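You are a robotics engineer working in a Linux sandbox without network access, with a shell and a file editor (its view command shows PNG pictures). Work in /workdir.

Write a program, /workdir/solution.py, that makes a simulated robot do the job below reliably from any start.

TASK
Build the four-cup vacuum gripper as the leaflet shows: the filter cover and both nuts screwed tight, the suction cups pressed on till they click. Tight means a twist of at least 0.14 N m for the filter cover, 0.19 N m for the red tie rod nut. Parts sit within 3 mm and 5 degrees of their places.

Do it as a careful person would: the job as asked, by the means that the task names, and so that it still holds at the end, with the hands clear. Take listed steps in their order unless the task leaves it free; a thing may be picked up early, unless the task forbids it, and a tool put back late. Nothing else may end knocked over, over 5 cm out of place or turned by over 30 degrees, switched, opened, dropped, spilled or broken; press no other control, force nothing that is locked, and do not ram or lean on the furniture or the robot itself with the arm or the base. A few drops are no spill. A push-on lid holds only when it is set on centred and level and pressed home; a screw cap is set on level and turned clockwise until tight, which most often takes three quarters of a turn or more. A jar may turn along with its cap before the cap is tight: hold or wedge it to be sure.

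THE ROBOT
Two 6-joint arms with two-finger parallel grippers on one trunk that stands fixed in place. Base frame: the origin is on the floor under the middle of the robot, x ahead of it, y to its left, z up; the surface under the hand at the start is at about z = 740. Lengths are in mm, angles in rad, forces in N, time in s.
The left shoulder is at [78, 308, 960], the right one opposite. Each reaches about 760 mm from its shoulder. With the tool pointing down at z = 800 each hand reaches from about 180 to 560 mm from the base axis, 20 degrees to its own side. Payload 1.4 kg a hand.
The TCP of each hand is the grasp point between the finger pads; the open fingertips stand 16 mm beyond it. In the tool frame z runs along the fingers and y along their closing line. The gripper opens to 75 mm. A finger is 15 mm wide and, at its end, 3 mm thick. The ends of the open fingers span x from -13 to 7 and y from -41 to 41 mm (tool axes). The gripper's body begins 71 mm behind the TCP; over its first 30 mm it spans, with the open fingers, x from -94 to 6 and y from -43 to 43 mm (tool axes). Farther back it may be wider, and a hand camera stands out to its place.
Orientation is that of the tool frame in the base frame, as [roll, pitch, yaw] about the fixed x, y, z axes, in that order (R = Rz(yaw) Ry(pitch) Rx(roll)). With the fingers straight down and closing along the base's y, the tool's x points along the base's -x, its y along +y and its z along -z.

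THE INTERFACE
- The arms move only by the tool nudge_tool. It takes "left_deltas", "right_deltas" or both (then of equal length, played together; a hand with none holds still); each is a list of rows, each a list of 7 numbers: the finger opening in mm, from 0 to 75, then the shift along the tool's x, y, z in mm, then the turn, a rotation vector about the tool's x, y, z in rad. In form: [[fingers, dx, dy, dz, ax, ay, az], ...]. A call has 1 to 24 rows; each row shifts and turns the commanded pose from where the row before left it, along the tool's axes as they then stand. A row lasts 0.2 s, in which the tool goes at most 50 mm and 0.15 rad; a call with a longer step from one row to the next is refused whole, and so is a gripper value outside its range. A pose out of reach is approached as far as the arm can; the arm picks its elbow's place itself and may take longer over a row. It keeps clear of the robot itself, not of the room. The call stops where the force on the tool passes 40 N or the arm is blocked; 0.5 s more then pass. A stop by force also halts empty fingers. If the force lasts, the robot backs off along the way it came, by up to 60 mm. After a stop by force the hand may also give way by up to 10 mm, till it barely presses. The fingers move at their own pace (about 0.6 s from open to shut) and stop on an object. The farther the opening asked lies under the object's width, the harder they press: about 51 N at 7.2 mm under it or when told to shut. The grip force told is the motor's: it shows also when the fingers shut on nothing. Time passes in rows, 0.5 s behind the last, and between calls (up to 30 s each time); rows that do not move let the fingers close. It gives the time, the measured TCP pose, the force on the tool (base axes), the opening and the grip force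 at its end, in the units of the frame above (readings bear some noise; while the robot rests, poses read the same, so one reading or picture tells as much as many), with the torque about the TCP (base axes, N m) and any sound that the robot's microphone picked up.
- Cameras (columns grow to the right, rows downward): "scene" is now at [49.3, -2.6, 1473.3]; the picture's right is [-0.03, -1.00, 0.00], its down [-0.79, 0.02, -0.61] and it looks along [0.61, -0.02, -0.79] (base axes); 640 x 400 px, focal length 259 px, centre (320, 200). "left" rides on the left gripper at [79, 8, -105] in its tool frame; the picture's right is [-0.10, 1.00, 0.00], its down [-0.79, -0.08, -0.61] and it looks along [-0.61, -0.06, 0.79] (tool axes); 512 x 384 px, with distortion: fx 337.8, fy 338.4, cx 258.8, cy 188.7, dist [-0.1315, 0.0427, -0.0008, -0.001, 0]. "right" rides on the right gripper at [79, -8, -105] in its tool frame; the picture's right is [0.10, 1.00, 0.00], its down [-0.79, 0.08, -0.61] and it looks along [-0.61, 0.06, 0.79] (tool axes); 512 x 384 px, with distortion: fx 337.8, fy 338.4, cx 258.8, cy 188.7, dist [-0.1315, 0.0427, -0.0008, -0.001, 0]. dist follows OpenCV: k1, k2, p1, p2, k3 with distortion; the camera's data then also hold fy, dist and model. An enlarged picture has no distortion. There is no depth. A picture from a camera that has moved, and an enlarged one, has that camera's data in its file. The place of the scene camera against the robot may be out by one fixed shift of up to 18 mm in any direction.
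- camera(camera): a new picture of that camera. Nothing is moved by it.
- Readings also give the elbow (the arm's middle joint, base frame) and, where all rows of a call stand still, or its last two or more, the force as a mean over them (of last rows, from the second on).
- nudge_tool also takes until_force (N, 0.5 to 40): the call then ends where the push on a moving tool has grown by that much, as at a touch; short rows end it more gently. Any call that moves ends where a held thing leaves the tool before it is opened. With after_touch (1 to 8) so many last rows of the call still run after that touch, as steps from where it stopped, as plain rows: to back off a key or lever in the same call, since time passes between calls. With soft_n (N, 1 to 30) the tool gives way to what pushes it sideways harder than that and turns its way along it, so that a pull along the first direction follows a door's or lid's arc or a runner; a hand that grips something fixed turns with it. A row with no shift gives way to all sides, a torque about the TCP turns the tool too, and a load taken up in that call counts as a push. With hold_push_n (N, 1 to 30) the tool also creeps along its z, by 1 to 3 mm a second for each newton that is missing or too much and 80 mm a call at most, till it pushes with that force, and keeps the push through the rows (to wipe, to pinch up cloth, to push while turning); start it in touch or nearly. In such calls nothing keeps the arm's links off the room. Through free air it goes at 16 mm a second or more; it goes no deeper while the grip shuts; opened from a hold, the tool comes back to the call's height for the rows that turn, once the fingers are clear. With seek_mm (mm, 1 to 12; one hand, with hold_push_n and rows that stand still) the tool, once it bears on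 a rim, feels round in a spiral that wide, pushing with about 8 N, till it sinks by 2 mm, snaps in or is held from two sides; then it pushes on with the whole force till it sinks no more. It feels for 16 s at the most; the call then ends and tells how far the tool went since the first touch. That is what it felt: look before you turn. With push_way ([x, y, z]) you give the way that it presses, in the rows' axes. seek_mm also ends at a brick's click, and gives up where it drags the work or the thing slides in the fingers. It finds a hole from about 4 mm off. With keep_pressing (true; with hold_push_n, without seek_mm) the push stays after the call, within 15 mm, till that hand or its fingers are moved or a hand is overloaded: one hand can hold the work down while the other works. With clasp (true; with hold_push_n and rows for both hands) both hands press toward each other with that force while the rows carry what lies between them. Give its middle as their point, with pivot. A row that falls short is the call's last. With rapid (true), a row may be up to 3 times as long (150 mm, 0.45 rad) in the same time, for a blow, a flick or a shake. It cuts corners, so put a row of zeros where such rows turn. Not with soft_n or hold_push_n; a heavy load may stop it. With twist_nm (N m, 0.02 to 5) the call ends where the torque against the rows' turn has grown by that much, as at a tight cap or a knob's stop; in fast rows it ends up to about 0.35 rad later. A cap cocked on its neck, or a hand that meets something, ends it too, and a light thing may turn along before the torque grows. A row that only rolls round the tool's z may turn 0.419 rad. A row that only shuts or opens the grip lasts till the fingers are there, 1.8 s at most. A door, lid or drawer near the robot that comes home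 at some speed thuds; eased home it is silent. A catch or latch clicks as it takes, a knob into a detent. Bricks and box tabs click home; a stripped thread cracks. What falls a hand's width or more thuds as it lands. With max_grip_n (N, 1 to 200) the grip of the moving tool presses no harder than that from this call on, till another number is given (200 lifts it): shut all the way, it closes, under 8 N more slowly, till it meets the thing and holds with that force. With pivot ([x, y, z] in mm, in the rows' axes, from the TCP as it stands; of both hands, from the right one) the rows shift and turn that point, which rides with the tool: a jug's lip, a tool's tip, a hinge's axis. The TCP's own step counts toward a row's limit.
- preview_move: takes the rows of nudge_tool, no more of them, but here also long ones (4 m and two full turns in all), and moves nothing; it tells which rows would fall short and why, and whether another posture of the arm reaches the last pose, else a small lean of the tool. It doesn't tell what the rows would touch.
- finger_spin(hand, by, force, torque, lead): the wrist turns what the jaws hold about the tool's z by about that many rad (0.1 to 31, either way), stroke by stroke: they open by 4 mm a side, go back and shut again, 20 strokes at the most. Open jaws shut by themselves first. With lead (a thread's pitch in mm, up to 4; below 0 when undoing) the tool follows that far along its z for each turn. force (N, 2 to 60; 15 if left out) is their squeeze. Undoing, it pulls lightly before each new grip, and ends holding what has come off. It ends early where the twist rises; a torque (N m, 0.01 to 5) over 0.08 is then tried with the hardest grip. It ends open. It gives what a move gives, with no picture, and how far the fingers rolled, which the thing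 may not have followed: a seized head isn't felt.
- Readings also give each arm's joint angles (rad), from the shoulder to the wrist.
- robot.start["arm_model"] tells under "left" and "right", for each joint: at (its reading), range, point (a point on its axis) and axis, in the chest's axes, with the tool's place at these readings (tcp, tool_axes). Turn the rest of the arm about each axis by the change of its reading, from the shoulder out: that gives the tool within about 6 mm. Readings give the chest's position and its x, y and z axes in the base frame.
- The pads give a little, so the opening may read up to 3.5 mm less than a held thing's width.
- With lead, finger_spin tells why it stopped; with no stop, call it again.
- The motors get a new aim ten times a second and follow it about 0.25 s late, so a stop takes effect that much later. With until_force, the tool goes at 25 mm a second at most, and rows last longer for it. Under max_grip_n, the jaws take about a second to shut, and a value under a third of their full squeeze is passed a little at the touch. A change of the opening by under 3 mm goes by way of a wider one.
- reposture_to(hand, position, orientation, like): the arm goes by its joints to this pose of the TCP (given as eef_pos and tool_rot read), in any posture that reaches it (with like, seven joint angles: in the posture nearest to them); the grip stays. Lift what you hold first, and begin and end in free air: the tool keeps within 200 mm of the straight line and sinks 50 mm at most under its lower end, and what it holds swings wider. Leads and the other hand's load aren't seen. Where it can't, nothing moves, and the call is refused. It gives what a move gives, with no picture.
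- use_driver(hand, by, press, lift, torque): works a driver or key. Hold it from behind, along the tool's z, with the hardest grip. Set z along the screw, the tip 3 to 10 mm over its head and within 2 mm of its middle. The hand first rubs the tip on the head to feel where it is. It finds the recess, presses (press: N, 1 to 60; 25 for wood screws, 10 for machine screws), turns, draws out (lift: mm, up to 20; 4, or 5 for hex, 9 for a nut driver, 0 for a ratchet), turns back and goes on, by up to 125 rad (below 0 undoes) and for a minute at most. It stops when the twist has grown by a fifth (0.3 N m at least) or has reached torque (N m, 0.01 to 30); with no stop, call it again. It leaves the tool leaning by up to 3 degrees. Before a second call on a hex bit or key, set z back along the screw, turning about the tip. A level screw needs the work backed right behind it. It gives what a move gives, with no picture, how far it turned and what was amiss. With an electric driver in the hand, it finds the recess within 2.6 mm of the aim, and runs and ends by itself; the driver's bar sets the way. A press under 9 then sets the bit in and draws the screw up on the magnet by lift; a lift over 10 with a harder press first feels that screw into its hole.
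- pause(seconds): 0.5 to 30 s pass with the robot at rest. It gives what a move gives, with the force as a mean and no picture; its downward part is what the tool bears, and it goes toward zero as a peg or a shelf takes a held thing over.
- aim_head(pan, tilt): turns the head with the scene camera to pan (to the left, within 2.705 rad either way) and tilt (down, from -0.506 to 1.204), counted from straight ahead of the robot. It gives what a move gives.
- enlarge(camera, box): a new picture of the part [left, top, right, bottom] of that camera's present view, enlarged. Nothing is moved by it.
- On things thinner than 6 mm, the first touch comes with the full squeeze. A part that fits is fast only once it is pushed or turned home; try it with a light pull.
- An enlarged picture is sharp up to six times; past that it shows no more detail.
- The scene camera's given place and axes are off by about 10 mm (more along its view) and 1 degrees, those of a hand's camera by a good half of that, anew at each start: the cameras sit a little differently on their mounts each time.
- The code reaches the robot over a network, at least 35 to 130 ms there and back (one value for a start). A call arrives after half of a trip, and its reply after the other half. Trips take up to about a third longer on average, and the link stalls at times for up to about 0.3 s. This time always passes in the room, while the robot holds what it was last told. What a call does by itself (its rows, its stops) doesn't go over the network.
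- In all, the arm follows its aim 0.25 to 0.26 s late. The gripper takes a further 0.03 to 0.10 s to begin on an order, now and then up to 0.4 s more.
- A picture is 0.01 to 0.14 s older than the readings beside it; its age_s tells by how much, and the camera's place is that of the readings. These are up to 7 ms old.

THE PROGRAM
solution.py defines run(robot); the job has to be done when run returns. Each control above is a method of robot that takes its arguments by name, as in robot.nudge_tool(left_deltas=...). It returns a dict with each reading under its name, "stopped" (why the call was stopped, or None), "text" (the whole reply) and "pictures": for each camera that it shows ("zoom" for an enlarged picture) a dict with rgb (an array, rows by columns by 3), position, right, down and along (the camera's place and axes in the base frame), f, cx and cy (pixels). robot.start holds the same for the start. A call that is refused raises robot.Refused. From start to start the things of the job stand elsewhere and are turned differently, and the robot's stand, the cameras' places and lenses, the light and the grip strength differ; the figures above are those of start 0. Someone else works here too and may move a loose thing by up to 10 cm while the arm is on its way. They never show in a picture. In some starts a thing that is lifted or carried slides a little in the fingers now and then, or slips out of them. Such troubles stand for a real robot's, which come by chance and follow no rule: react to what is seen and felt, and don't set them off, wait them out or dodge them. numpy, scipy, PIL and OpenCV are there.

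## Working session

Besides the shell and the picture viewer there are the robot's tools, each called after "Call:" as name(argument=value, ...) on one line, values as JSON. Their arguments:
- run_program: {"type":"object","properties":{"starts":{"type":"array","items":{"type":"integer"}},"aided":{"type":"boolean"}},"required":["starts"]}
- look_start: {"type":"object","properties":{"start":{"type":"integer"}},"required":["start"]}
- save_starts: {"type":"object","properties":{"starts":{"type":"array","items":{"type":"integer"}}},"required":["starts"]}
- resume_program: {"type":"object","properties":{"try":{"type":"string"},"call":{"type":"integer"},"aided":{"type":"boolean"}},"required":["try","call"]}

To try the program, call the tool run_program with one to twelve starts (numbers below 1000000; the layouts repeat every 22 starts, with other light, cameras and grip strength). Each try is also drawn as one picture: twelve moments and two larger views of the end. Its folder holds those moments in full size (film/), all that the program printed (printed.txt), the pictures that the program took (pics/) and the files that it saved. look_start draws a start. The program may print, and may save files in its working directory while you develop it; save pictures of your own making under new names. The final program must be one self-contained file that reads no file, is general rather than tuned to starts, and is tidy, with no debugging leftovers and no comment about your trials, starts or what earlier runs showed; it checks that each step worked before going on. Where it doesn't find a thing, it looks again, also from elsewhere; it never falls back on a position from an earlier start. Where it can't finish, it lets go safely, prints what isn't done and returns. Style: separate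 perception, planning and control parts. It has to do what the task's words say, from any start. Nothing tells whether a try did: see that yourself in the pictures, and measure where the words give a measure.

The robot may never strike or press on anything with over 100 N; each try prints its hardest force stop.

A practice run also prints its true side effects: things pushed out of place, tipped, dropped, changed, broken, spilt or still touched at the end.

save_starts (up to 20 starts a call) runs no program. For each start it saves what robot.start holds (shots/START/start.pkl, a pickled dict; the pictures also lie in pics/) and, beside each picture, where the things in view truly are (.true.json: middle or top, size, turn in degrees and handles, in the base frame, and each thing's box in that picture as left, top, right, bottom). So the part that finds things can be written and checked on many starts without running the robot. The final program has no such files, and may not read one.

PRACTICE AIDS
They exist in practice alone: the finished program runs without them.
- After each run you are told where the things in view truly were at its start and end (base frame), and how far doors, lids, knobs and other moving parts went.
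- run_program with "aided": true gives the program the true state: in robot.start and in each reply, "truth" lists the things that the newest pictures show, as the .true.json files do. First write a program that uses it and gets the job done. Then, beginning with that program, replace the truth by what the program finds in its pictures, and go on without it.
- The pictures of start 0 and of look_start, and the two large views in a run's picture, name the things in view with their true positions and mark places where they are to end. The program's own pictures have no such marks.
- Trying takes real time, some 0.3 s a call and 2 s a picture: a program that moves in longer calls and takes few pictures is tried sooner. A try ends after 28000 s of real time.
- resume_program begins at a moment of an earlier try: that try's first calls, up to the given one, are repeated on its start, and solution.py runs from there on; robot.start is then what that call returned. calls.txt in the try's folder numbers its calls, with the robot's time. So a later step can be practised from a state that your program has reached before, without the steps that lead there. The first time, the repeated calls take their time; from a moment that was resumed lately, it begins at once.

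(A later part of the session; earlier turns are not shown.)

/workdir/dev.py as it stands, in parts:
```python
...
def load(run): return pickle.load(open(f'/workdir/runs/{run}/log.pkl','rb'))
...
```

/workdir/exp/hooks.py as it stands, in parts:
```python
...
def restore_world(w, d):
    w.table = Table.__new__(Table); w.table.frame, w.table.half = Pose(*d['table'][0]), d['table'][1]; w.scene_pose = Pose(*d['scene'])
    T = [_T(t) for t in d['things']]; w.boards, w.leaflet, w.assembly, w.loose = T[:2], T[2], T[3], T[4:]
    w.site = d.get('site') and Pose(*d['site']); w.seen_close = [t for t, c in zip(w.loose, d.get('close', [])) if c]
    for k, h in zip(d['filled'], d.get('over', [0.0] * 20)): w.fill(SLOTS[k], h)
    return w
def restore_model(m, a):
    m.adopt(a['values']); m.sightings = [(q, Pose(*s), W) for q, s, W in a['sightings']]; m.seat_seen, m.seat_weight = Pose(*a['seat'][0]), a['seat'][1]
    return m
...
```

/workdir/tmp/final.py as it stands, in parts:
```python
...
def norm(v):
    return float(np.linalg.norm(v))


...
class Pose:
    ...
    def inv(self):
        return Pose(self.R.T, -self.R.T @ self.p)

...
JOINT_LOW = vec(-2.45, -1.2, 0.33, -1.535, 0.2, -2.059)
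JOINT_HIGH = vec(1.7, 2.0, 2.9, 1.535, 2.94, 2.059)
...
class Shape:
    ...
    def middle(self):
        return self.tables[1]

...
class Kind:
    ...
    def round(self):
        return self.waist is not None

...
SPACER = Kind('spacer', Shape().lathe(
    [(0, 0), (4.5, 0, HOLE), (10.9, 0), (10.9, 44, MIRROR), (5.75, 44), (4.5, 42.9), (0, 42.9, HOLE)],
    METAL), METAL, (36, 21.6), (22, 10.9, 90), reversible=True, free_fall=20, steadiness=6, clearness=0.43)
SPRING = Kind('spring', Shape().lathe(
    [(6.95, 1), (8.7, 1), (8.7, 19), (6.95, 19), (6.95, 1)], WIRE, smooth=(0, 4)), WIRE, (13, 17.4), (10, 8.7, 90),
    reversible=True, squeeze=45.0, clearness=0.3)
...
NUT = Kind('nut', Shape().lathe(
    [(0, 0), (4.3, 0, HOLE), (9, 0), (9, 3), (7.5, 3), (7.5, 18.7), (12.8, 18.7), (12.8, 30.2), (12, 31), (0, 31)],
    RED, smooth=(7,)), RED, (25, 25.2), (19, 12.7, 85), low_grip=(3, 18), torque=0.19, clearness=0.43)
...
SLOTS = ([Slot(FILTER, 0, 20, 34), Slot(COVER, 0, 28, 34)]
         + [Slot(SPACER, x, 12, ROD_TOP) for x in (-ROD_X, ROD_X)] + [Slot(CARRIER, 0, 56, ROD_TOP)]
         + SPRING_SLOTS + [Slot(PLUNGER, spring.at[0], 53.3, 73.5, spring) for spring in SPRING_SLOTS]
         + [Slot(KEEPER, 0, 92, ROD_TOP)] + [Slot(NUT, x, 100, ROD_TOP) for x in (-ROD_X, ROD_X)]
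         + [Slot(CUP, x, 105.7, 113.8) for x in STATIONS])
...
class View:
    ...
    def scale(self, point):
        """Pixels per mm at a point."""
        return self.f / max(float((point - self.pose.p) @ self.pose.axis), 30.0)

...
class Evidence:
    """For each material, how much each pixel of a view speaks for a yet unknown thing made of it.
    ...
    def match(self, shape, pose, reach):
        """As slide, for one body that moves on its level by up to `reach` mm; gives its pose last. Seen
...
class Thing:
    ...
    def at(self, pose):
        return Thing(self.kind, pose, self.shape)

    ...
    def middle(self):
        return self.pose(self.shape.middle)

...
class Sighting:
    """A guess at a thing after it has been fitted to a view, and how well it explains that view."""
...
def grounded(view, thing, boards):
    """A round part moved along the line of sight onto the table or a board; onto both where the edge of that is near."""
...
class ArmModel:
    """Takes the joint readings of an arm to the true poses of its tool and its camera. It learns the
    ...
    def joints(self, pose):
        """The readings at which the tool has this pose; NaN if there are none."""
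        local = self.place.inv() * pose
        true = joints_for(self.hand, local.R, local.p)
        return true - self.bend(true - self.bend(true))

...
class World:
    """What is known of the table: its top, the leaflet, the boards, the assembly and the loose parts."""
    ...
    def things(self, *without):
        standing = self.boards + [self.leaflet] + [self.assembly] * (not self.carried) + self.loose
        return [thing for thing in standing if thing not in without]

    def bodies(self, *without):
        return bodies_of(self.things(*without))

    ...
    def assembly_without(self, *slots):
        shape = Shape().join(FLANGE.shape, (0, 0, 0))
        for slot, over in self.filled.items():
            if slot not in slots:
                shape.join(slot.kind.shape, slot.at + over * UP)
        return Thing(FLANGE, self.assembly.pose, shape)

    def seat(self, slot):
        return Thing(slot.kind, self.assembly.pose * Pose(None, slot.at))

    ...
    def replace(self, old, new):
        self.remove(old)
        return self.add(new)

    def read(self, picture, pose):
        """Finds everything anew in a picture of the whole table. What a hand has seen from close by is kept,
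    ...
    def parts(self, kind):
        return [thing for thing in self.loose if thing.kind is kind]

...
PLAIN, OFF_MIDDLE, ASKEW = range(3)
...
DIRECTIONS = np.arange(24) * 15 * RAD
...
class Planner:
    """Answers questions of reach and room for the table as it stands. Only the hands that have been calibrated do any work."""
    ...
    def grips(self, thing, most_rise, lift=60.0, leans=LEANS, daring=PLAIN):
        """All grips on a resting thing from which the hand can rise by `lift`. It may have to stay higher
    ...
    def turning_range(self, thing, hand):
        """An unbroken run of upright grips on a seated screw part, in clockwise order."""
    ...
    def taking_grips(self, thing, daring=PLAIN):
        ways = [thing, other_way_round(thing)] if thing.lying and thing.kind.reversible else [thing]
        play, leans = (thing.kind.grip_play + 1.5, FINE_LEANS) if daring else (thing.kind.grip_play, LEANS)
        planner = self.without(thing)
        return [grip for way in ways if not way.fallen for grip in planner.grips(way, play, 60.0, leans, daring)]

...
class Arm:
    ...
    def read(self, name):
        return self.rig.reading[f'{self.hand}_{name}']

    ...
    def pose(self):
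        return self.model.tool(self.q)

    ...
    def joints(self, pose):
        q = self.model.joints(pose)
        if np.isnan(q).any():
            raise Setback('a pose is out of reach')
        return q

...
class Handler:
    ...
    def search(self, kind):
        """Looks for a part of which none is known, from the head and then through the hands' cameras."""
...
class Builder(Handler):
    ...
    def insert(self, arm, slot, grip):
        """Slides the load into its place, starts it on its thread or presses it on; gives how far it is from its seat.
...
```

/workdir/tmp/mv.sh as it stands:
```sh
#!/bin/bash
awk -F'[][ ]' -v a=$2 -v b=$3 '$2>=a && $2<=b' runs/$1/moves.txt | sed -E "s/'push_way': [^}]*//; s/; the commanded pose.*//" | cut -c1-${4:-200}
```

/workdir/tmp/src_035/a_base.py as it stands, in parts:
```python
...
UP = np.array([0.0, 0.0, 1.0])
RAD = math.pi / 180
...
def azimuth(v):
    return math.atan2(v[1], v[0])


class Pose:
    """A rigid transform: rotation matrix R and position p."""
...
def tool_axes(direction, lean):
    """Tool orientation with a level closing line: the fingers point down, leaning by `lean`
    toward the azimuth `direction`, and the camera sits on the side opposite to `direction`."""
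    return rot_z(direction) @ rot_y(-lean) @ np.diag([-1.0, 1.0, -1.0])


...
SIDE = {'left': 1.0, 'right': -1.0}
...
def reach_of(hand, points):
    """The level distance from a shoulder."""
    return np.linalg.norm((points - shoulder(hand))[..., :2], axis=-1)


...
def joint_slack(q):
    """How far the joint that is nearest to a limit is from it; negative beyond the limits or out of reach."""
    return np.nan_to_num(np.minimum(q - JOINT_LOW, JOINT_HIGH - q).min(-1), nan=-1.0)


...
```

```bash
cd /workdir; echo == 63; grep -E "PLAN|SITE|HINDR|SETBACK" runs/035_start63/log.txt | tail -22 | cut -c1-150; echo == 77; grep -n "slipped" runs/035_start77/log.txt | head -1; tail -40 runs/035_start77/log.txt | head -28 | cut -c1-170
```

```text
== 63
[705 1089s] PLAN plunger [477.03 -29.42 778.25] l dir-45 lean24 sl24 op37 > l dir-90 lean24 sl24 op37 0.8 final
[734 1130s] PLAN plunger [ 437.76 -307.59  770.24] r dir0 lean0 sl0 op37 > r dir0 lean0 sl0 op37 1.6 stop
[757 1168s] PLAN plunger [314.45  54.64 770.16] l dir0 lean0 sl0 op37 > l dir90 lean0 sl0 op37 0.1 final
[812 1252s] PLAN plunger [ 314.96 -248.63  778.25] r dir90 lean18 sl18 op37 > r dir30 lean18 sl18 op31 0.7 final
[871 1340s] PLAN keeper bar [485.61 499.85 751.99] l dir0 lean12 sl12 op45 > l dir-81 lean12 sl12 op45 0.5 final
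[898 1385s] PLAN nut [378.92 118.33 755.53] l dir-135 lean0 sl0 op42 > l dir60 lean0 sl0 op42 0.5 final
[1087 1780s] HINDRANCE ('suction cup', array([289.95, 197.18, 752.54]))
[1087 1780s] PLAN suction cup [289.95 197.18 752.54] l dir0 lean0 sl0 op49 > l dir0 lean0 sl0 op49 1.0 final
[1108 1814s] HINDRANCE None
[1108 1814s] SETBACK no way was found to handle the nut
[1126 1819s] HINDRANCE None
[1126 1819s] SETBACK no way was found to handle the nut
[1143 1830s] HINDRANCE None
[1143 1830s] SETBACK no way was found to handle the nut
[1160 1840s] HINDRANCE None
[1160 1840s] SETBACK no way was found to handle the nut
[1177 1850s] HINDRANCE None
[1177 1850s] SETBACK no way was found to handle the nut
[1194 1860s] HINDRANCE None
[1194 1860s] SETBACK no way was found to handle the nut
[1211 1870s] HINDRANCE None
[1211 1870s] SETBACK no way was found to handle the nut
== 77
123:[398 603s] SETBACK the spacer has slipped out of the fingers
[392 593s] load 0.67 [ 3.24 -0.07  6.31] [ 0.1  3.9 -0. ] at [ 6.05  0.05 23.79] 20.0 TRUE[-12.9  -5.6  -2.4] tilt3 yaw-155.0
[395 599s] before [0. 0. 0.] [-1.43  1.61  2.17] [0.2 0.4 0.2]
[396 601s]   tap [-0.38 -0.1  -7.15] [-0.1  0.2  0. ] [-0.2, 0.0, 0.4]
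[398 603s]   SHORT spacer 0.0 [-9.23 14.65 71.57] [4.4 2.7 0.2] [-0.2, -0.1, 0.3]
[398 603s] SETBACK the spacer has slipped out of the fingers
[409 609s] SURVEY missing [('spacer', 1)] TRUE[-12.5  -4.6  -0. ] tilt0 yaw-100.0
[419 616s] SURVEY missing [('spacer', 1)] TRUE[-12.5  -4.6  -0. ] tilt0 yaw-100.0
[425 630s] HINDRANCE ('suction cup', array([ 722.37, -201.04,  752.47]))
[425 630s] PLAN suction cup [ 722.37 -201.04  752.47] r dir45 lean54 sl54 op43 > r dir60 lean54 sl54 op49 2.3 final
[429 638s] sight suction cup 0.79 0.71 [1.04 2.   1.33] [-0.1  0.3 -0. ] 
[432 643s] at grip [ 0.79 -0.12  1.37] [ 0.1 -0.1  0.4]
[436 648s] load 0.79 [ 0.87 -0.24 -2.31] [ 7.1 -0.3 -1.1] at [-1.33 -0.24  6.5 ] 30.5 
[440 656s] load 0.8 [-0.08  0.15 -0.04] [0. 0. 0.] at [-1.33 -0.31  6.53] 30.5 
[440 656s] put down 0.0
[448 666s] sight suction cup 0.91 0.48 [ 0.76  1.06 -1.07] [-0.3  0.4 -0. ] 
[448 666s] HINDRANCE ('suction cup', array([ 642.77, -139.59,  752.48]))
[448 666s] PLAN suction cup [ 642.77 -139.59  752.48] r dir0 lean36 sl36 op49 > r dir105 lean36 sl36 op49 1.4 final
[451 674s] sight suction cup 0.88 0.88 [ 1.38 -1.26  0.44] [ 0.1  0.5 -0. ] 
[454 679s] at grip [-0.98 -0.72 -1.88] [-0.   0.2 -0. ]
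[458 683s] load 0.82 [-0.1  -0.07 -0.44] [ 0.6 -0.2 -0.1] at [-0.72 -0.07  8.64] 30.7 
[462 692s] load 0.8 [-0.03  0.1  -0.19] [-0.  0.  0.] at [-0.59 -0.04  8.46] 30.7 
[462 692s] put down 0.0
[470 702s] sight suction cup 0.86 0.84 [-0.4   0.39 -0.51] [-0.5  0.2  0. ] 
[470 702s] HINDRANCE None
[470 702s] SETBACK no way was found to handle the spacer
[481 710s] SURVEY missing [] TRUE[-12.5  -4.6  -0. ] tilt0 yaw-100.0
[481 710s] HINDRANCE None
[481 710s] SETBACK no way was found to handle the spacer
```

```bash
cd /workdir && echo == 71; n=$(grep -n "before carrier" runs/035_start71/log.txt | cut -d: -f1); tail -n +$n runs/035_start71/log.txt | head -50 | cut -c1-170; echo == 68;  n=$(grep -n "has not stayed" runs/035_start68/log.txt | cut -d: -f1); tail -n +$((n-22)) runs/035_start68/log.txt | head -50 | cut -c1-170
```

```text
== 71
[404 641s] CHECKPOINT before carrier bar 0.0
[404 641s] PLAN carrier bar [431.79 372.74 766.13] l dir-5 lean6 sl6 op49 > l dir-92 lean6 sl6 op49 0.3 final
[407 646s] sight carrier bar 0.87 0.32 [-43.64 -42.59  19.58] [175.6 -12.6   0.3] TRUE[21.9 -5.9 16.2] tilt0 yaw-4.0
[407 646s] PLAN DRAG [388.12 328.91 749.75] left 0 [ 4.04 64.87 -0.  ] [ 0.5   0.   -0.87] [390.36 364.84 751.75] 176 0 drag
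[410 653s] sight carrier bar 0.39 0.6 [-27.4   -9.78   9.88] [ 3.3 -0.5  2.4] TRUE[49.1  2.8  6.4] tilt0 yaw-4.0
[435 672s] SURVEY missing [] TRUE[ 5.4 -1.  -0. ] tilt0 yaw-93.0
[435 672s] PLAN carrier bar [400.49 324.55 766.15] l dir-4 lean6 sl6 op49 > l dir-92 lean6 sl6 op49 0.3 final
[438 683s] sight carrier bar 0.9 0.72 [-0.31 -1.22  0.56] [ 0.3  0.1 -0. ] TRUE[ 9.8 -0.2 -0.7] tilt0 yaw-4.0
[441 689s] at grip [0.01 0.34 0.08] [-0.1 -0.1 -0. ]
[445 693s] load 0.85 [ 0.34  0.08 -0.23] [-0.7 -0.  -0. ] at [-0.31  0.08 10.32] 31.6 TRUE[10.3 -1.3 -1.3] tilt1 yaw-4.0
[449 701s] assembly 0.82 400 [ 0.6  -0.45  0.01] [-0.1  0.1 -0.2] TRUE[ 4.7 -0.7 -0. ] tilt0 yaw-93.0
[450 701s] load 0.88 [ 0.13  0.06 -0.05] [-0.3 -0.3 -0.1] at [-0.18  0.14 10.27] 31.6 TRUE[ 6.4 -0.5 -1. ] tilt1 yaw-93.0
[454 708s] before [0. 0. 0.] [-0.6   0.34  3.15] [-0.   0.1  0.1]
[455 710s]   tap [ 1.78 -1.27  1.08] [-0.4 -0.4  0.3] [0.4, -1.2, 0.2]
[460 716s] assembly 0.81 554 [1.28 0.33 0.08] [-0.1  0.   0.1] TRUE[ 3.5 -1.  -0.1] tilt0 yaw-93.0
[461 716s] load 0.88 [-0.09 -0.04  0.16] [-0.1  0.3  0.1] at [-0.27  0.1  10.43] 31.6 TRUE[ 5.  -0.7 -1.1] tilt0 yaw-93.0
[465 724s] before [ 0.5  -0.25  0.  ] [ 0.62 -1.37  1.03] [-0.1  0.  -0.2]
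[466 726s]   tap [ 0.38 -0.5   0.48] [-0.1 -0.5  0.1] [0.6, -1.1, 2.0]
[471 732s] assembly 0.84 543 [ 0.02  0.7  -0.05] [-0.1  0.1  0.1] TRUE[ 3.4 -1.7  0. ] tilt0 yaw-93.0
[472 732s] load 0.88 [-0.05 -0.01  0.03] [-0. -0.  0.] at [-0.32  0.09 10.47] 31.6 TRUE[ 5.  -1.3 -1.8] tilt0 yaw-93.0
[476 740s] before [0.75 0.5  0.  ] [0.52 0.7  0.84] [-0.1  0.2 -0.2]
[477 741s]   tap [0.06 0.22 0.56] [-0.1 -0.1  0.1] [1.0, -2.4, 3.5]
[478 754s]   seek [-1.22 -1.41 -4.61] [-1.1 -1.7  2. ] [1.1, -0.2, -2.4] 
[480 758s]   SHORT carrier bar 0.0 [-0.68 -1.   44.97] [-0.8 -1.4  1.6] [-2.0, 0.8, 24.2]
[486 767s] assembly 0.16 458 [-18.81   4.12  -0.01] [-0.   0.  -2.6] TRUE[-34.7  46.3  45. ] tilt2 yaw-91.0
[486 767s] SETBACK the flange is not where it was
[490 774s] load 0.67 [ 1.27  0.29 -0.98] [-0.   5.2 -0.2] at [1.17 0.27 9.57] 31.6 TRUE[13.8 -2.1  0.7] tilt5 yaw0.0
[490 774s] put down 0.0
[491 777s] again [-26.31 -15.2  -17.55] [-2.2  5.9 -0.8]
[492 781s] again [-25.74 -15.38 -17.  ] [-2.8  5.5 -0.6]
[494 786s] SETBACK the hand does not get where it should
[501 795s] load 0.74 [-3.41  1.71 -2.54] [18.2 -3.5 -3.6] at [-2.36  0.75  5.85] 32.8 TRUE[12.2  2.8  1.9] tilt21 yaw15.0
[501 795s] put down 1.6468269705925422
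[502 800s] again [ 29.64 -11.82 -15.32] [-4.7 -8.1  1. ]
[503 803s] again [ 27.97 -11.44 -14.52] [-4.5 -7.7  0.7]
[505 809s] SETBACK the hand does not get where it should
[509 816s] load 0.62 [2.31 0.19 0.6 ] [-0.6  1.6 -0.3] at [-0.15  0.97  6.44] 27.6 TRUE[5.6 6.4 8.2] tilt57 yaw74.0
[509 816s] put down 0.0
[510 820s] again [-13.08  28.91  -2.65] [7.6 3.4 0.4]
[511 824s] again [-11.85  26.55  -2.38] [6.8 3.1 0.4]
[513 829s] SETBACK the hand does not get where it should
[532 834s] SETBACK the flange, a board or the leaflet is not in view
[550 839s] SETBACK the flange, a board or the leaflet is not in view
[567 843s] SETBACK the flange, a board or the leaflet is not in view
== 68
[490 818s] assembly 0.75 852 [ 0.23 -0.09  0.3 ] [ 0.   0.  -0.1] TRUE[-16.1   0.3  -0.3] tilt0 yaw-127.0
[491 818s] load 0.66 [ 0.   -0.08 -0.03] [-0. -0. -0.] at [-0.34 -0.01  8.44] 16.4 TRUE[-15.7  -0.6  -0.1] tilt0 yaw125.0
[494 823s] before [0. 0. 0.] [ 0.94 -0.01  4.22] [0.1 0.  0.2]
[495 825s]   tap [ 0.38 -0.04 -7.3 ] [ 0.4 -0.1  0.2] [0.3, -0.1, 0.4]
[496 826s]   SHORT spring 0.0 [ 0.3   0.1  -0.16] [-0.1  0.  -0.2] [-1.0, -0.3, 1.7]
[501 832s] assembly 0.75 910 [0.36 0.2  0.68] [-0.  0. -0.] TRUE[-16.5   0.1  -0.7] tilt0 yaw-127.0
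[501 832s] VERIFY spring -0.3 0.8 TRUE[-16.2  -0.2  -0.7] tilt0 yaw125.0
[501 832s] CHECKPOINT before spring 40.0
[501 832s] PLAN spring [ 594.19 -275.83  758.  ] r dir0 lean18 sl18 op34 > r dir30 lean18 sl18 op34 0.8 final
[504 837s] sight spring 0.56 0.31 [ 8.19 -0.06 -8.  ] [ 0.  -0.1 -0. ] TRUE[-27.4  -0.1   8. ] tilt0 yaw162.0
[507 843s] at grip [ 0.07 -0.52 -0.54] [-0.3  0.3 -0. ]
[511 848s] load 0.46 [-2.29  0.08  0.01] [-0. -0.  0.] at [-1.11  0.08 14.62] 17.1 TRUE[-30.2  -0.1   7.1] tilt1 yaw162.0
[514 853s] assembly 0.67 518 [ 0.97 -0.74 -0.04] [ 0.1 -0.  -0.2] TRUE[-17.4   0.9   0. ] tilt0 yaw-127.0
[517 856s] assembly 0.66 496 [ 0.02 -0.48 -0.3 ] [-0. -0.  0.] TRUE[-17.4   1.3   0.3] tilt0 yaw-127.0
[518 856s] load 0.47 [ 0.02  0.16 -0.01] [-0. -0.  0.] at [-1.09  0.24 14.61] 17.1 TRUE[-25.2  -3.5   7.6] tilt1 yaw-168.0
[521 861s] before [0. 0. 0.] [ 0.35 -0.52  2.14] [ 0.1  0.3 -0.2]
[522 863s]   tap [ 0.9  -0.53 -6.49] [ 0.2  0.1 -0.2] [-0.2, -0.1, 1.6]
[523 865s]   SHORT spring 0.0 [0.16 0.   0.71] [ 0.1 -0.  -0. ] [-0.5, -0.5, 3.5]
[529 871s] assembly 0.64 524 [-0.82  1.02 -0.12] [0.  0.  0.3] TRUE[-16.6   0.3   0.1] tilt0 yaw-127.0
[529 871s] VERIFY spring 0.1 0.25 TRUE[-35.   -8.3  -0.9] tilt90 yaw115.0
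[530 873s] again [-0.86 -1.25 -4.75] [-0.5  0.7 -0. ]
[534 879s] TAKE BACK 0.0 17.1
[536 882s] SETBACK the spring has not stayed in its place
[547 887s] SURVEY missing [('spring', 1)] TRUE[-17.1   0.9  -0. ] tilt0 yaw-127.0
[547 887s] PLAN spring [644.94 -56.99 750.  ] r dir15 lean42 sl42 op34 > r dir60 lean42 sl42 op34 1.5 stop
[550 900s] sight spring 0.54 0.43 [-0.78 -0.99 -0.01] [0.1 0.1 0. ] TRUE[-17.2  -0.    0. ] tilt0 yaw-88.0
[553 905s] at grip [-0.42  0.29 -0.87] [-0.   0.1  0. ]
[558 911s] load 0.47 [ 3.3   0.05 -0.01] [ 0.   0.1 -0. ] at [2.85 0.09 8.25] 16.4 TRUE[-14.3   0.7   2.4] tilt1 yaw-89.0
[561 918s] load 0.47 [-2.3   0.31 -0.  ] [ 0.  0. -0.] at [0.55 0.41 8.25] 16.4 TRUE[-14.4   2.1   0.7] tilt0 yaw-44.0
[561 918s] put down 0.0
[569 928s] sight spring 0.55 0.61 [ 2.33  4.41 -0.  ] [-0.7 -0.2  0. ] TRUE[-15.4  -1.6   0. ] tilt0 yaw-44.0
[569 928s] PLAN spring [313.4  170.61 750.  ] l dir30 lean0 sl0 op34 > l dir45 lean0 sl0 op34 0.0 final
[574 939s] sight spring 0.54 0.41 [-1.23 -2.12 -0.01] [-0.1 -0.  -0. ] TRUE[-14.2   0.5   0. ] tilt0 yaw-44.0
[577 944s] at grip [-0.39  0.61  0.26] [-0.   0.  -0.2]
[581 948s] load 0.51 [0.26 0.13 0.  ] [-0. -0.  0.] at [-0.77  0.18  8.35] 16.4 TRUE[-14.3   0.3   0.3] tilt0 yaw-43.0
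[584 952s] assembly 0.73 501 [-1.28 -0.64 -0.12] [0.1 0.  0. ] TRUE[-15.9   1.6   0.1] tilt0 yaw-127.0
[587 956s] assembly 0.72 488 [-0.45 -0.28 -0.07] [ 0.1  0.1 -0. ] TRUE[-15.5   1.9   0.1] tilt0 yaw-127.0
[588 956s] load 0.52 [-0.01  0.06  0.01] [-0.  0.  0.] at [-0.78  0.24  8.35] 16.4 TRUE[-14.4   1.6  -0. ] tilt0 yaw-28.0
[591 961s] before [0. 0. 0.] [-0.08  0.02  2.56] [ 0.1  0.  -0. ]
[592 963s]   tap [ 0.09  0.   -6.93] [-0.  -0.1 -0. ] [-0.2, 0.1, 0.4]
[593 964s]   SHORT spring 0.0 [ 0.09  0.31 -0.42] [-0.1 -0.2 -0. ] [0.9, 1.0, 2.3]
[598 969s] assembly 0.72 580 [0.25 0.79 0.05] [0.1 0.  0.2] TRUE[-15.7   1.1  -0. ] tilt0 yaw-127.0
[598 969s] VERIFY spring -0.1 0.7 TRUE[-15.    0.4  -0. ] tilt0 yaw-29.0
[598 969s] CHECKPOINT before spring -120.0
[598 969s] PLAN spring [ 335.28 -392.41  748.69] r dir-91 lean-30 sl59 op34 > r dir60 lean54 sl54 op34 1.9 stop
[602 979s] sight spring 0.66 0.32 [-0.07  4.86 -0.53] [ 1.9 -0.   0. ] TRUE[-18.2  -3.5   0.5] tilt90 yaw178.0
[605 984s] at grip [ 0.41 -0.81 -0.67] [-0.1  0.1  0.2]
[609 988s] load 0.6 [0.39 0.67 0.01] [ 0.1 -0.7 -0.2] at [-2.68  0.65 11.24] 17.1 TRUE[-19.7  -3.   -0.3] tilt91 yaw177.0
[613 1000s] load 0.32 [-3.05 -0.05  0.01] [ 0. -0. -0.] at [-5.81  0.56 11.37] 17.1 TRUE[-16.6  -1.9   3. ] tilt6 yaw40.0
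[613 1000s] put down 2.689585974645843
```

```bash
cd /workdir && grep -E "SITE" runs/035_start63/log.txt; grep "assembly" runs/035_start63/log.txt | awk 'NR%14==1' | cut -c1-120 | head -12; cat > tmp/x.py <<'EOF'
import sys; sys.path.insert(0,'/workdir')
from dev import *
def st(f):
    d=pickle.load(open(f,'rb')); d=d.get('state',d); w=restore_world(World(0),d); M={h:restore_model(ArmModel(h),a) for h,a in d['arms'].items()}; return w,M
if __name__=='__main__':
  w,M=st('runs/035_start63/v1126_scan.pkl'); print(w.assembly.pose.p,w.assembly.pose.yaw/RAD)
  P=Planner(w,M,w.things())
  for slot in SLOTS[-6:-4]:
    P=Planner(w,M,w.things(w.assembly)+[w.assembly_without(slot)])
    s=w.seat(slot)
    for h in SIDE:
        print(slot.at,h,round(reach_of(h,s.pose.p)),M[h].values[6:9],[round(azimuth(-g.pose.R[:,0])/RAD) for g in P.turning_range(s,h)], len(P.grips(s,2,40,[0.0])))
        print(np.array([joint_slack(M[h].joints(Pose(tool_axes(d,0),s.pose(25*UP)+9.5*UP+l*UP))) for d in DIRECTIONS[::3] for l in (0,40)]))
  print([ (t.kind.name,t.middle.round()) for t in w.loose])
  for t in w.parts(NUT): print(len(P.taking_grips(t)),len(P.taking_grips(t,ASKEW)))
EOF
./py tmp/x.py; sed -n '/^def joint_slack/,/^def giving/p' src/a_base.py | head -40
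```

```text
[116 172s] SITE [436.13 201.34 740.  ] 100 []
[175 275s] assembly 0.78 793 [-0.56 -0.68  0.08] [ 0.  -0.1 -0.3] TRUE[  0.8 -20.1  -0.1] tilt0 yaw-81.0
[287 461s] assembly 0.69 887 [ 0.42 -0.16 -0.53] [ 0.1 -0.  -0.2] TRUE[  0.2 -21.2   0.5] tilt0 yaw-81.0
[419 664s] assembly 0.68 165 [ 1.4  -0.67  0.15] [ 0.  -0.1 -0.1] TRUE[ -1.3 -20.2  -0.2] tilt0 yaw-82.0
[609 950s] assembly 0.73 390 [-0.87 -0.81 -0.23] [-0.   0.1 -0.3] TRUE[  0.7 -20.3   0.2] tilt0 yaw-82.0
[787 1217s] assembly 0.82 318 [-0.32 -0.12 -0.28] [-0.1  0.2 -0.3] TRUE[  0.7 -21.4   0.3] tilt0 yaw-82.0
[937 1451s] assembly 0.75 594 [-0.41 -0.55  0.12] [-0.  -0.  -0.2] TRUE[  0.7 -20.6  -0.1] tilt0 yaw-82.0
[1044 1709s] assembly 0.78 581 [ 0.03 -0.07 -0.36] [-0. -0.  0.] TRUE[  0.7 -21.5   0.4] tilt0 yaw-82.0
[437.27 202.09 740.01] -81.39384280398244
[-80.   0. 100.] left 366 [-22.51  14.67   3.75] [60, 45, 30, 15, 0, -15, -30, -45, -60, -75] 16
[ 0.35  0.2   0.39  0.24  0.46  0.31 -0.33 -0.33 -0.96 -0.96 -0.1  -0.1   0.44  0.3   0.37  0.23]
[-80.   0. 100.] right 686 [22.83 16.87 -3.29] [] 16
[-1. -1. -1. -1. -1. -1. -1. -1. -1. -1. -1. -1. -1. -1. -1. -1.]
[ 80.   0. 100.] left 428 [-22.51  14.67   3.75] [90, 75, 60] 6
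[ 0.1  -0.11  0.22  0.06  0.12  0.12 -0.72 -0.72 -0.58 -0.58  0.25  0.18  0.21  0.05  0.09 -0.13]
[ 80.   0. 100.] right 575 [22.83 16.87 -3.29] [] 6
[-1.   -1.   -1.   -1.   -1.   -1.   -1.   -1.   -1.   -1.   -0.98 -1.   -1.   -1.   -1.   -1.  ]
[('suction cup', array([300.,  65., 752.])), ('suction cup', array([581., -44., 760.])), ('suction cup', array([ 326., -306.,  753.])), ('suction cup', array([ 367., -166.,  761.])), ('nut', array([639., -90., 756.]))]
37 1004
def joint_slack(q):
    """How far the joint that is nearest to a limit is from it; negative beyond the limits or out of reach."""
    return np.nan_to_num(np.minimum(q - JOINT_LOW, JOINT_HIGH - q).min(-1), nan=-1.0)


def giving(hand, q, force):
```

```bash
cd /workdir && cat > tmp/stat.py <<'EOF'
import glob,re,collections,sys
for kind in ('carrier bar','keeper bar'):
    for f in sorted(sum([glob.glob(f'/workdir/runs/0{r}_start*/log.txt') for r in ('25','26','31','32','35')],[])):
        L=open(f).read(); i=L.find('CHECKPOINT before '+kind)
        if i<0: continue
        j=L.find('CHECKPOINT',i+20); S=L[i:j if j>0 else None]
        seq=''; last=None; A=Ld=None; rel=[]
        for l in S.split('\n'):
            m=re.search(r'TRUE\[(.*?)\]',l); t=m and [float(x) for x in m.group(1).split()]
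            if '] assembly' in l: A=t
            if '] load' in l: Ld=t
            if '  tap' in l:
                seq+='t'
                if A and Ld and not rel: rel=[round(Ld[k]-A[k],1) for k in range(2)]
            if '  seek' in l: seq+='S'
            if 'SHORT' in l: seq+='(%s)'%re.search(r'\[ *\S+ +\S+ +(\S+?) *\]',l[10:].split('SHORT')[1]).group(1)
        print(kind[0],f.split('/')[3].replace('start',''),seq,rel if len(re.sub(r'\(.*?\)','',seq))>1 else '',end=' | ')
    print('\n')
EOF
python3 tmp/stat.py; tmp/mv.sh 035_start71 476 490 170
```

```text
c 025_22 tS(0.53) [-1.3, -1.5] | c 025_23 t(-0.38)  | c 025_24 tS(4.25)tStS(0.24) [0.3, -0.5] | c 025_26 tS(0.4) [0.2, -0.4] | c 025_30 t(1.87)  | c 025_31 t(0.33)  | c 025_35 t(0.77)  | c 025_36 tS(2.01) [0.2, 0.3] | c 025_37 t(0.4)  | c 025_38 t(0.23)  | c 025_41 t(0.5)  | c 026_20 tt(0.26) [-0.5, 0.0] | c 026_27 t(0.85)  | c 026_28 tt(0.54) [0.2, -0.8] | c 026_29 tt(1.15) [0.7, -0.1] | c 026_32 tt(0.76) [0.5, 1.3] | c 026_33 ttt(-0.04) [1.1, 0.9] | c 026_34 t(0.34)  | c 026_39 t(0.09)  | c 026_40 tt(1.52) [-2.5, -3.0] | c 026_47 t(0.33)  | c 026_53 t(0.18)  | c 031_109 t(0.54)  | c 031_42 tttS(0.06) [-0.5, -0.7] | c 031_45 tttS(0.47) [0.2, -0.8] | c 031_46 t(-0.1)  | c 031_48 tt(0.7) [-0.7, -1.3] | c 031_57 tt(0.65) [0.7, -0.2] | c 031_58 t(-0.59)  | c 031_59 tt(0.2) [-0.4, -0.4] | c 031_62 t(-0.03)  | c 031_75 t(0.26)  | c 031_87 t(0.73)  | c 032_131 t(0.87)  | c 032_153 t(1.3)  | c 032_44 tt(0.46) [-0.6, -1.8] | c 032_49   | c 032_50 t(0.5)  | c 032_52 t(0.42)  | c 032_55 t(1.33)  | c 032_56 tt(0.5) [-1.8, -1.9] | c 032_61 t(0.24)  | c 032_69 tttS(-0.24) [-0.6, -1.0] | c 032_82 t(1.03)  | c 035_54 tt(0.83) [0.6, 0.8] | c 035_63 tt(4.15) [1.7, 0.2] | c 035_64 tt(0.34) [-0.6, -2.5] | c 035_67 t(-0.18)  |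 c 035_68 t(0.9)  | c 035_70 t(-0.02)  | c 035_71 tttS(44.97) [1.7, 0.2] | c 035_73 tt(0.72) [-0.4, -0.3] | c 035_79 t(0.36)  | c 035_80 tttS(0.5) [1.0, -1.6] | c 035_81 t(-0.03)  | 

k 025_22 tS(-0.33) [-1.2, -0.5] | k 025_23 t(-0.51)  | k 025_24 t(0.2)  | k 025_26 tSt(0.35) [-0.2, 0.3] | k 025_30 tS(-0.19) [-0.5, -2.1] | k 025_31 tStStSt(-0.02) [0.7, 1.4] | k 025_35 t(-0.19)  | k 025_36 t(-0.99)  | k 025_37 tS(-0.59) [-0.3, -1.7] | k 025_38 t(0.13)  | k 025_41 t(-0.59)  | k 026_20 tt(-0.79) [-0.5, 0.8] | k 026_27 t(-0.14)  | k 026_28 tttt(-0.5) [-0.4, 0.1] | k 026_29 t(-0.27)  | k 026_32 t(2.3)  | k 026_33 t(0.94)  | k 026_34 tt(0.98) [0.0, 0.2] | k 026_39 t(0.04)  | k 026_47 t(-0.16)  | k 026_53 tttttS(0.54) [0.1, 1.2] | k 031_42 t(-0.37)  | k 031_45 tt(-0.26) [-0.8, -1.4] | k 031_46 tttttS(0.15) [-0.9, -0.6] | k 031_48 t(-0.61)  | k 031_57 t(-0.91)  | k 031_58 t(-0.78)  | k 031_59 tt(0.52) [-0.3, -0.7] | k 031_62 t(-0.09)  | k 031_75 t(-1.45)  | k 032_131 t(0.42)  | k 032_153 t(0.18)  | k 032_44 ttt(-0.68) [-0.8, -0.3] | k 032_50 t(0.22)  | k 032_52 tttttStS(0.21) [-0.6, -1.9] | k 032_55 tttt(0.15) [-1.2, -3.2] | k 032_56 t(-0.47)  | k 032_61 t(-0.19)  | k 032_69 tt(-1.05) [0.6, -0.4] | k 032_82 t(-0.09)  | k 035_54 t(-0.32)  | k 035_63 t(-0.2)  | k 035_64 tttttS(-0.36) [0.2, -1.1] | k 035_67 tt(-0.12) [-0.6, 0.2] | k 035_70 tttt(-0.27) [-0.1, -0.8] | k 035_73 t(-0.34)  | k 035_79 t(-0.58)  | k 035_80 tt(-0.16) [-0.1, -1.4] | k 035_81 t(-0.29)  | 

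[476 739.6] nudge l 4  p [399.5, 43.1, 869.0] F [-0.1, 0.6, -1.9] T [-0.05, -0.06, -0.01] w 31.6 50.3 
[477 741.2] nudge l 5  p [399.8, 43.1, 868.7] F [1.0, -2.4, 3.5] T [0.03, 0.06, -0.03] w 31.6 49.7 
[478 753.7] nudge l 2 {'hold_push_n': 5.0, 'seek_mm': 3.0, } p [398.6, 41.3, 863.4] F [-0.11, -0.02, 3.14] T [-0.01, 0.0, -0.04] w 31.6 50.1 ['the left tool went since th
[479 756.4] nudge l 10  p [399.5, 41.8, 857.5] F [-2.9, 1.9, 18.0] T [-0.3, 0.09, 0.16] w 31.6 49.9 
[480 757.8] nudge l 4  p [399.1, 41.7, 857.0] F [-2.44, 0.92, 24.3] T [-0.26, 0.12, 0.17] w 31.6 50.6 
[481 760.2] nudge l 9  p [400.2, 42.9, 859.7] F [-1.4, 0.3, -0.3] T [0.23, 0.03, 0.05] w 31.6 50.2 
[482 762.6] nudge l 9  p [394.4, 44.6, 873.9] F [-1.4, 0.2, -9.8] T [-0.04, -0.06, -0.01] w 31.6 50.2 
[483 764.4] nudge l 6  p [338.1, 94.1, 909.0] F [0.3, -0.3, -10.3] T [0.0, 0.04, 0.02] w 31.6 50.1 
[484 765.5] pause r 0 {'seconds': 0.5} p [311.3, -452.9, 1149.1] F [0.08, -0.16, -0.08] T [-0.02, 0.01, -0.01] w 75.0 0.1 
[485 766.6] pause r 0 {'seconds': 0.5} p [311.3, -452.9, 1149.1] F [0.05, 0.18, -0.23] T [0.01, -0.01, -0.05] w 75.0 0.0 
[487 767.8] nudge l 1  p [338.9, 93.4, 908.9] F [0.39, -0.37, -9.79] T [-0.02, 0.01, -0.02] w 31.6 50.3 
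[488 773.2] nudge l 21  p [391.2, 461.5, 812.8] F [-1.8, 0.3, 10.5] T [-0.34, 0.0, 0.03] w 31.6 50.4 
[489 774.3] pause r 0 {'seconds': 0.5} p [311.3, -452.9, 1149.1] F [0.16, 0.25, 0.2] T [-0.01, 0.03, -0.02] w 75.0 0.1 
```

```bash
cd /workdir && cat > tmp/x3.py <<'EOF'
import sys; sys.path.insert(0,'/workdir')
from tmp.x import *
w,M=st('runs/035_start63/v1126_scan.pkl'); s=w.seat(SLOTS[-5]); print(JOINT_LOW,JOINT_HIGH)
for d in (0,3,18):
    for l in (0,20,40): print(d*15,l,M['left'].joints(Pose(tool_axes(DIRECTIONS[d],0),s.pose(25*UP)+9.5*UP+l*UP)))
w,m,v,d,_=rec('runs/035_start68/v0504_sight.pkl'); t=min(w.parts(SPRING),key=lambda t:norm(t.middle-(594,-275,758))); others=w.bodies(t)
e=Evidence(v,2 ** max(1, round(math.log2(v.scale(t.middle) / 0.9))),others); g=t.at(e.match(*t.body,15)[2])
for h in grounded(v,g,w.boards):
    s=Sighting(h,e,others,1.0,(16,8,6,4,3,2,2)); print(h.middle,w.boards[1].pose.inv()(s.thing.middle),round(s.fit.support,2),round(s.share,2),round(s.worth))
w,M=st('runs/035_start77/v0481_scan.pkl'); print([(t.middle,t.lying,t in w.seen_close) for t in w.parts(SPACER)], [(t.kind.name,t.middle.round()) for t in w.loose if norm(t.middle-w.parts(SPACER)[0].middle)<120])
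EOF
./py tmp/x3.py; grep -E "SETBACK|SURVEY|PLAN|sight" runs/035_start68/log.txt | sed -n '/^.6[0-9][0-9]/,$p' | cut -c1-150 | head -48
```

```text
[-2.45 -1.2   0.33 -1.53  0.2  -2.06] [1.7  2.   2.9  1.53 2.94 2.06]
0 0 [0.42 0.99 0.79 1.44 1.6  0.42]
0 20 [0.42 1.   0.68 1.53 1.6  0.42]
0 40 [0.42 1.04 0.53 1.64 1.6  0.42]
45 0 [0.37 0.85 1.05 1.31 1.6  1.15]
45 20 [0.37 0.84 0.98 1.39 1.6  1.15]
45 40 [0.37 0.85 0.9  1.47 1.6  1.15]
270 0 [ 0.55  0.87  1.02  1.33  1.6  -1.03]
270 20 [ 0.55  0.86  0.95  1.41  1.6  -1.03]
270 40 [ 0.55  0.87  0.86  1.49  1.6  -1.03]
[ 602.23 -275.21  750.  ] [136.74 -21.5    9.99] 0.56 0.31 467
[ 595.49 -275.7   758.  ] [129.33 -21.43  17.99] 0.53 0.31 440
[(array([ 758.4 , -149.74,  751.06]), np.True_, False)] [('spacer', array([ 758., -150.,  751.]))]
[602 979s] sight spring 0.66 0.32 [-0.07  4.86 -0.53] [ 1.9 -0.   0. ] TRUE[-18.2  -3.5   0.5] tilt90 yaw178.0
[621 1010s] sight spring 0.56 0.53 [-1.38  0.88  0.03] [-0.4 -0.4 -0. ] TRUE[-15.6  -1.2  -0. ] tilt0 yaw46.0
[621 1010s] PLAN spring [308.62 166.24 750.02] l dir30 lean0 sl0 op34 > l dir15 lean0 sl0 op34 0.0 final
[625 1020s] sight spring 0.54 0.4 [-1.87 -1.57  0.  ] [-0.2  0.4 -0.5] TRUE[-13.8   0.3  -0. ] tilt0 yaw46.0
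[661 1057s] SURVEY missing [('spring', 1)] TRUE[-17.1   0.9  -0. ] tilt0 yaw-127.0
[719 1157s] PLAN spring [252.41  87.29 748.7 ] l dir45 lean-24 sl61 op62 > l dir0 lean54 sl54 op34 3.4 stop
[722 1163s] sight spring 0.63 0.07 [-1.   -0.52 -1.21] [ 0.  -6.7  0.4] TRUE[ 54.7 -75.8  66.3] tilt90 yaw118.0
[728 1174s] SETBACK the fingers missed the spring
[739 1179s] SURVEY missing [('spring', 1)] TRUE[-17.1   0.9  -0. ] tilt0 yaw-127.0
[749 1186s] SURVEY missing [] TRUE[-17.1   0.9  -0. ] tilt0 yaw-127.0
[749 1186s] PLAN spring [283.42 761.72 748.73] l dir162 lean-30 sl60 op34 > l dir0 lean54 sl54 op34 2.4 stop
[752 1200s] sight spring 0.14 -0.21 [-0.99 -0.92  0.07] [-0.1 -0.4  0.4] TRUE[ 140.6 -612.7   67.3] tilt0 yaw31.0
[752 1200s] SETBACK the spring is not where it was
[763 1206s] SURVEY missing [('spring', 1)] TRUE[-17.1   0.9  -0. ] tilt0 yaw-127.0
[773 1214s] SURVEY missing [('spring', 1)] TRUE[-17.    0.9  -0. ] tilt0 yaw-127.0
[844 1340s] SETBACK no spring is to be seen
[855 1344s] SURVEY missing [('spring', 1)] TRUE[-17.1   0.9  -0. ] tilt0 yaw-127.0
[865 1352s] SURVEY missing [('spring', 1)] TRUE[-17.    0.9  -0. ] tilt0 yaw-127.0
[935 1474s] SETBACK no spring is to be seen
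[946 1478s] SURVEY missing [('spring', 1)] TRUE[-17.   1.  -0.] tilt0 yaw-127.0
[956 1485s] SURVEY missing [('spring', 1)] TRUE[-17.    0.9  -0. ] tilt0 yaw-127.0
[1014 1586s] PLAN spring [253.17  85.57 748.7 ] l dir-135 lean42 sl-43 op62 > l dir135 lean-36 sl-36 op34 3.7 stop
[1017 1593s] sight spring 0.19 -0.1 [  5.2  -10.53  -0.34] [ 0.  -1.1  5.1] TRUE[ 47.7 -64.9  66.5] tilt90 yaw118.0
[1017 1593s] SETBACK the spring is not where it was
[1029 1601s] SURVEY missing [('spring', 1)] TRUE[-17.    0.9  -0. ] tilt0 yaw-127.0
[1039 1608s] SURVEY missing [('spring', 1)] TRUE[-17.    0.9  -0.1] tilt0 yaw-127.0
[1089 1698s] PLAN spring [ 252.21 -218.23  748.69] r dir-1 lean-6 sl80 op28 > r dir60 lean-6 sl84 op34 3.6 stop
[1093 1705s] sight spring 0.13 -0.12 [-13.26  -7.23  -0.21] [-0.  -1.1  0.5] TRUE[ 67.1 236.4  66.3] tilt90 yaw118.0
[1093 1705s] SETBACK the spring is not where it was
[1104 1710s] SURVEY missing [('spring', 1)] TRUE[-17.    0.9  -0.1] tilt0 yaw-127.0
[1114 1718s] SURVEY missing [('spring', 1)] TRUE[-17.    0.9  -0.1] tilt0 yaw-127.0
[1176 1828s] PLAN spring [253.58  35.18 748.69] l dir-134 lean48 sl-38 op52 > l dir165 lean-36 sl-36 op34 4.1 stop
[1179 1836s] sight spring 0.2 -0.11 [ 5.8  10.97 -0.58] [ 0.1 -3.2  5.3] TRUE[ 46.7 -36.1  66.3] tilt90 yaw118.0
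[1179 1836s] SETBACK the spring is not where it was
```

```bash
cd /workdir && for s in "67:fingers missed" "79:no way" "80:cup is not" "70:spring is not"; do r=${s%%:*}; echo == $r; n=$(grep -n "SETBACK.*${s#*:}" runs/035_start$r/log.txt | head -1 | cut -d: -f1); sed -n "$((n-5)),$((n+4))p" runs/035_start$r/log.txt | cut -c1-160; done; echo == 80; n=$(grep -n "SETBACK.*does not go" runs/035_start80/log.txt | head -1 | cut -d: -f1); sed -n "$((n-44)),$((n))p" runs/035_start80/log.txt | grep -v "assembly" | cut -c1-130 | head -24
```

```text
== 67
[658 978s] again [-2.21 -0.44 -3.73] [0.  0.3 0.2]
[659 979s] again [1.43 0.18 5.36] [ 0.4 -0.3 -0.2]
[661 982s] again [-1.36 -0.41 -8.66] [ 0.   0.4 -0.2]
[662 983s] at grip [-0.29 -0.25 -1.68] [ 0.1  0.4 -0.1]
[663 985s] width 0.0 17.4
[665 988s] SETBACK the fingers missed the spring
[676 993s] SURVEY missing [] TRUE[-12.4  -6.1  -0. ] tilt0 yaw-90.0
[676 993s] PLAN spring [ 763.43 -228.59  750.  ] r dir-63 lean48 sl48 op34 > r dir60 lean48 sl48 op34 4.2 stop
[680 1006s] sight spring 0.55 0.46 [ 3.17 -4.19 -0.01] [-0.2 -0.3  0. ] TRUE[-19.6  -4.3   0. ] tilt0 yaw-166.0
[680 1006s] PLAN spring [ 766.55 -232.74  749.99] r dir-49 lean42 sl42 op34 > r dir60 lean36 sl36 op34 4.7 stop
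== 79
[445 696s] assembly 0.75 611 [ 0.11  0.46 -0.09] [0.  0.  0.1] TRUE[17.4 10.4  0.1] tilt0 yaw-119.0
[445 696s] VERIFY spacer 0.5 0.67 TRUE[18.4  9.   0.1] tilt0 yaw-86.0
[445 696s] CHECKPOINT before spacer 80.0
[463 700s] SURVEY missing [('spacer', 1)] TRUE[17.4  9.9  0. ] tilt0 yaw-119.0
[473 725s] HINDRANCE None
[473 725s] SETBACK no way was found to handle the spacer
[491 732s] SURVEY missing [] TRUE[17.4  9.9  0. ] tilt0 yaw-119.0
[491 732s] PLAN spacer [269.52 -84.12 750.87] l dir-139 lean42 sl-41 op39 > l dir75 lean-42 sl-42 op39 1.8 stop
[495 749s] sight spacer 0.66 0.48 [-1.27  0.89  2.75] [-4.6  5.3 -2.3] TRUE[16.   8.8 -1. ] tilt90 yaw-51.0
[498 754s] at grip [ 0.28 -0.37  0.53] [ 0.3  0.  -0.3]
== 80
[96 159s] SURVEY missing [] TRUE[13.5 -3.1 -0. ] tilt0 yaw87.0
[96 159s] CHECKPOINT ready
[96 159s] SITE [372.18 -74.4  740.  ] 120 ['suction cup']
[96 159s] PLAN suction cup [331.35 -86.25 752.49] r dir0 lean0 sl0 op49 > r dir0 lean0 sl0 op49 1.0 final
[99 173s] sight suction cup 0.03 -0.48 [15.82 19.1   0.01] [ 0. -0. -0.] 
[99 173s] SETBACK the suction cup is not where it was
[110 178s] SURVEY missing [] TRUE[13.5 -3.1 -0. ] tilt0 yaw87.0
[110 178s] SITE [372.18 -74.4  740.  ] 120 ['suction cup']
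[110 178s] PLAN suction cup [ 340.91 -143.15  751.99] l dir-73 lean36 sl-35 op49 > l dir60 lean-36 sl-36 op49 1.4 final
[114 195s] sight suction cup 0.81 0.94 [ 0.21 -0.17 -0.54] [ 1.8  0.6 -0.7] 
== 70
[156 238s] at grip [-0.26  0.31 -0.34] [ 0.1  0.3 -0.1]
[160 243s] load 0.46 [-0.37 -0.07 -0.03] [ 0. -0.  0.] at [-2.17  0.07  6.36] 16.8 TRUE[16.4 -1.5 -0.1] tilt0 yaw125.0
[164 250s] load 0.55 [ 0.01  0.04 -0.08] [ 0. -0.  0.] at [-2.16  0.11  6.28] 16.8 TRUE[15.9 -4.3 -1.2] tilt1 yaw79.0
[164 250s] put down 0.0
[172 260s] sight spring 0.48 0.2 [-1.12  0.11  0.  ] [0.1 0.5 0. ] TRUE[16.3 -4.4 -0. ] tilt0 yaw79.0
[172 260s] SETBACK the spring is not where it was
[183 264s] SURVEY missing [] TRUE[16.7 -1.5  0. ] tilt0 yaw96.0
[183 264s] SITE [349.79  26.21 740.  ] 90 []
[183 264s] PLAN flange [585.29 -63.48 796.  ] rneck 7 dir21 lean30 sl30 op41 > rneck 7 dir15 lean30 sl30 op41 5.7 final
[187 280s] sight flange 0.71 0.64 [ 1.24 -0.68 -0.25] [-0.  -0.1 -0. ] TRUE[15.6 -0.9  0.2] tilt0 yaw96.0
== 80
[538 850s] VERIFY carrier bar 0.5 0.82 TRUE[14.3 -3.3  0.1] tilt0 yaw-60.0
[538 850s] CHECKPOINT before spring -40.0
[538 850s] PLAN spring [ 306.67 -246.32  750.  ] r dir90 lean0 sl0 op34 > r dir-60 lean0 sl0 op34 0.0 final
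[542 861s] sight spring 0.63 0.62 [ 0.7  -0.17  0.01] [ 0.2  0.2 -0. ] TRUE[15.6 -4.5 -0. ] tilt0 yaw68.0
[545 866s] at grip [-0.41 -0.12  0.69] [ 0.  -0.2 -0.1]
[549 870s] load 0.51 [1.24 0.06 0.01] [0. 0. 0.] at [0.09 0.06 8.31] 16.9 TRUE[15.8 -2.2 -0.6] tilt0 yaw67.0
[557 882s] load 0.53 [ 2.31 -0.01 -0.01] [0. 0. 0.] at [2.4  0.05 8.3 ] 16.9 TRUE[17.2 -9.3 -0.2] tilt0 yaw-83.0
[560 887s] before [0. 0. 0.] [-0.33 -0.7   2.43] [-0.2  0.   0. ]
[561 889s]   tap [0.18 0.72 0.15] [ 0.5  0.3 -0. ] [-0.6, -0.6, 4.2]
[567 894s] load 0.5 [-0.01 -0.04 -0.  ] [ 0. -0.  0.] at [2.17 0.02 8.62] 16.9 TRUE[16.8 -8.7  0.2] tilt1 yaw-83.0
[570 900s] before [0.25 0.5  0.  ] [1.29 1.3  2.87] [-0.  -0.2  0. ]
[571 902s]   tap [0.74 0.99 0.01] [ 0.3 -0.2  0. ] [0.2, 0.0, 4.7]
[577 907s] load 0.51 [ 0.01  0.06 -0.  ] [-0. -0.  0.] at [2.04 0.09 8.82] 16.9 TRUE[15.8 -8.6 -0.4] tilt1 yaw-83.0
[580 912s] before [-0.5  0.5  0. ] [-1.28 -0.09  2.13] [-0.2  0.2 -0. ]
[581 914s]   tap [ 0.39 -0.47 -0.11] [0.1 0.1 0. ] [0.3, -1.1, 5.6]
[587 920s] load 0.51 [-0.02 -0.02 -0.01] [-0. -0. -0.] at [1.94 0.07 8.92] 16.9 TRUE[15.5 -7.1  0.5] tilt1 yaw-83.0
[590 925s] before [0.   0.75 0.  ] [1.05 0.75 2.62] [-0. -0. -0.]
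[591 927s]   tap [ 0.78  1.06 -0.36] [ 0.3 -0.2  0.1] [0.7, -0.3, 5.8]
[597 932s] load 0.51 [0.01 0.07 0.  ] [-0. -0. -0.] at [2.01 0.14 8.83] 16.9 TRUE[16.3 -8.4  0.7] tilt1 yaw-83.0
[600 937s] before [-0.5  1.   0. ] [-0.18  1.21  3.27] [-0.2 -0.1 -0.3]
[601 939s]   tap [-1.05  0.7  -0.06] [0.2 0.  0.3] [1.0, -1.0, 6.5]
[607 945s] load 0.53 [-0.   -0.05 -0.  ] [-0. -0. -0.] at [1.9  0.1  8.98] 16.9 TRUE[15.8 -7.5  0.5] tilt1 yaw-83.0
[610 950s] before [ 1. -1.  0.] [ 1.76 -0.39  3.52] [0.2 0.  0.2]
[611 952s]   tap [ 0.77  0.58 -0.39] [ 0.1 -0.1  0.2] [0.9, -0.1, 6.0]
```

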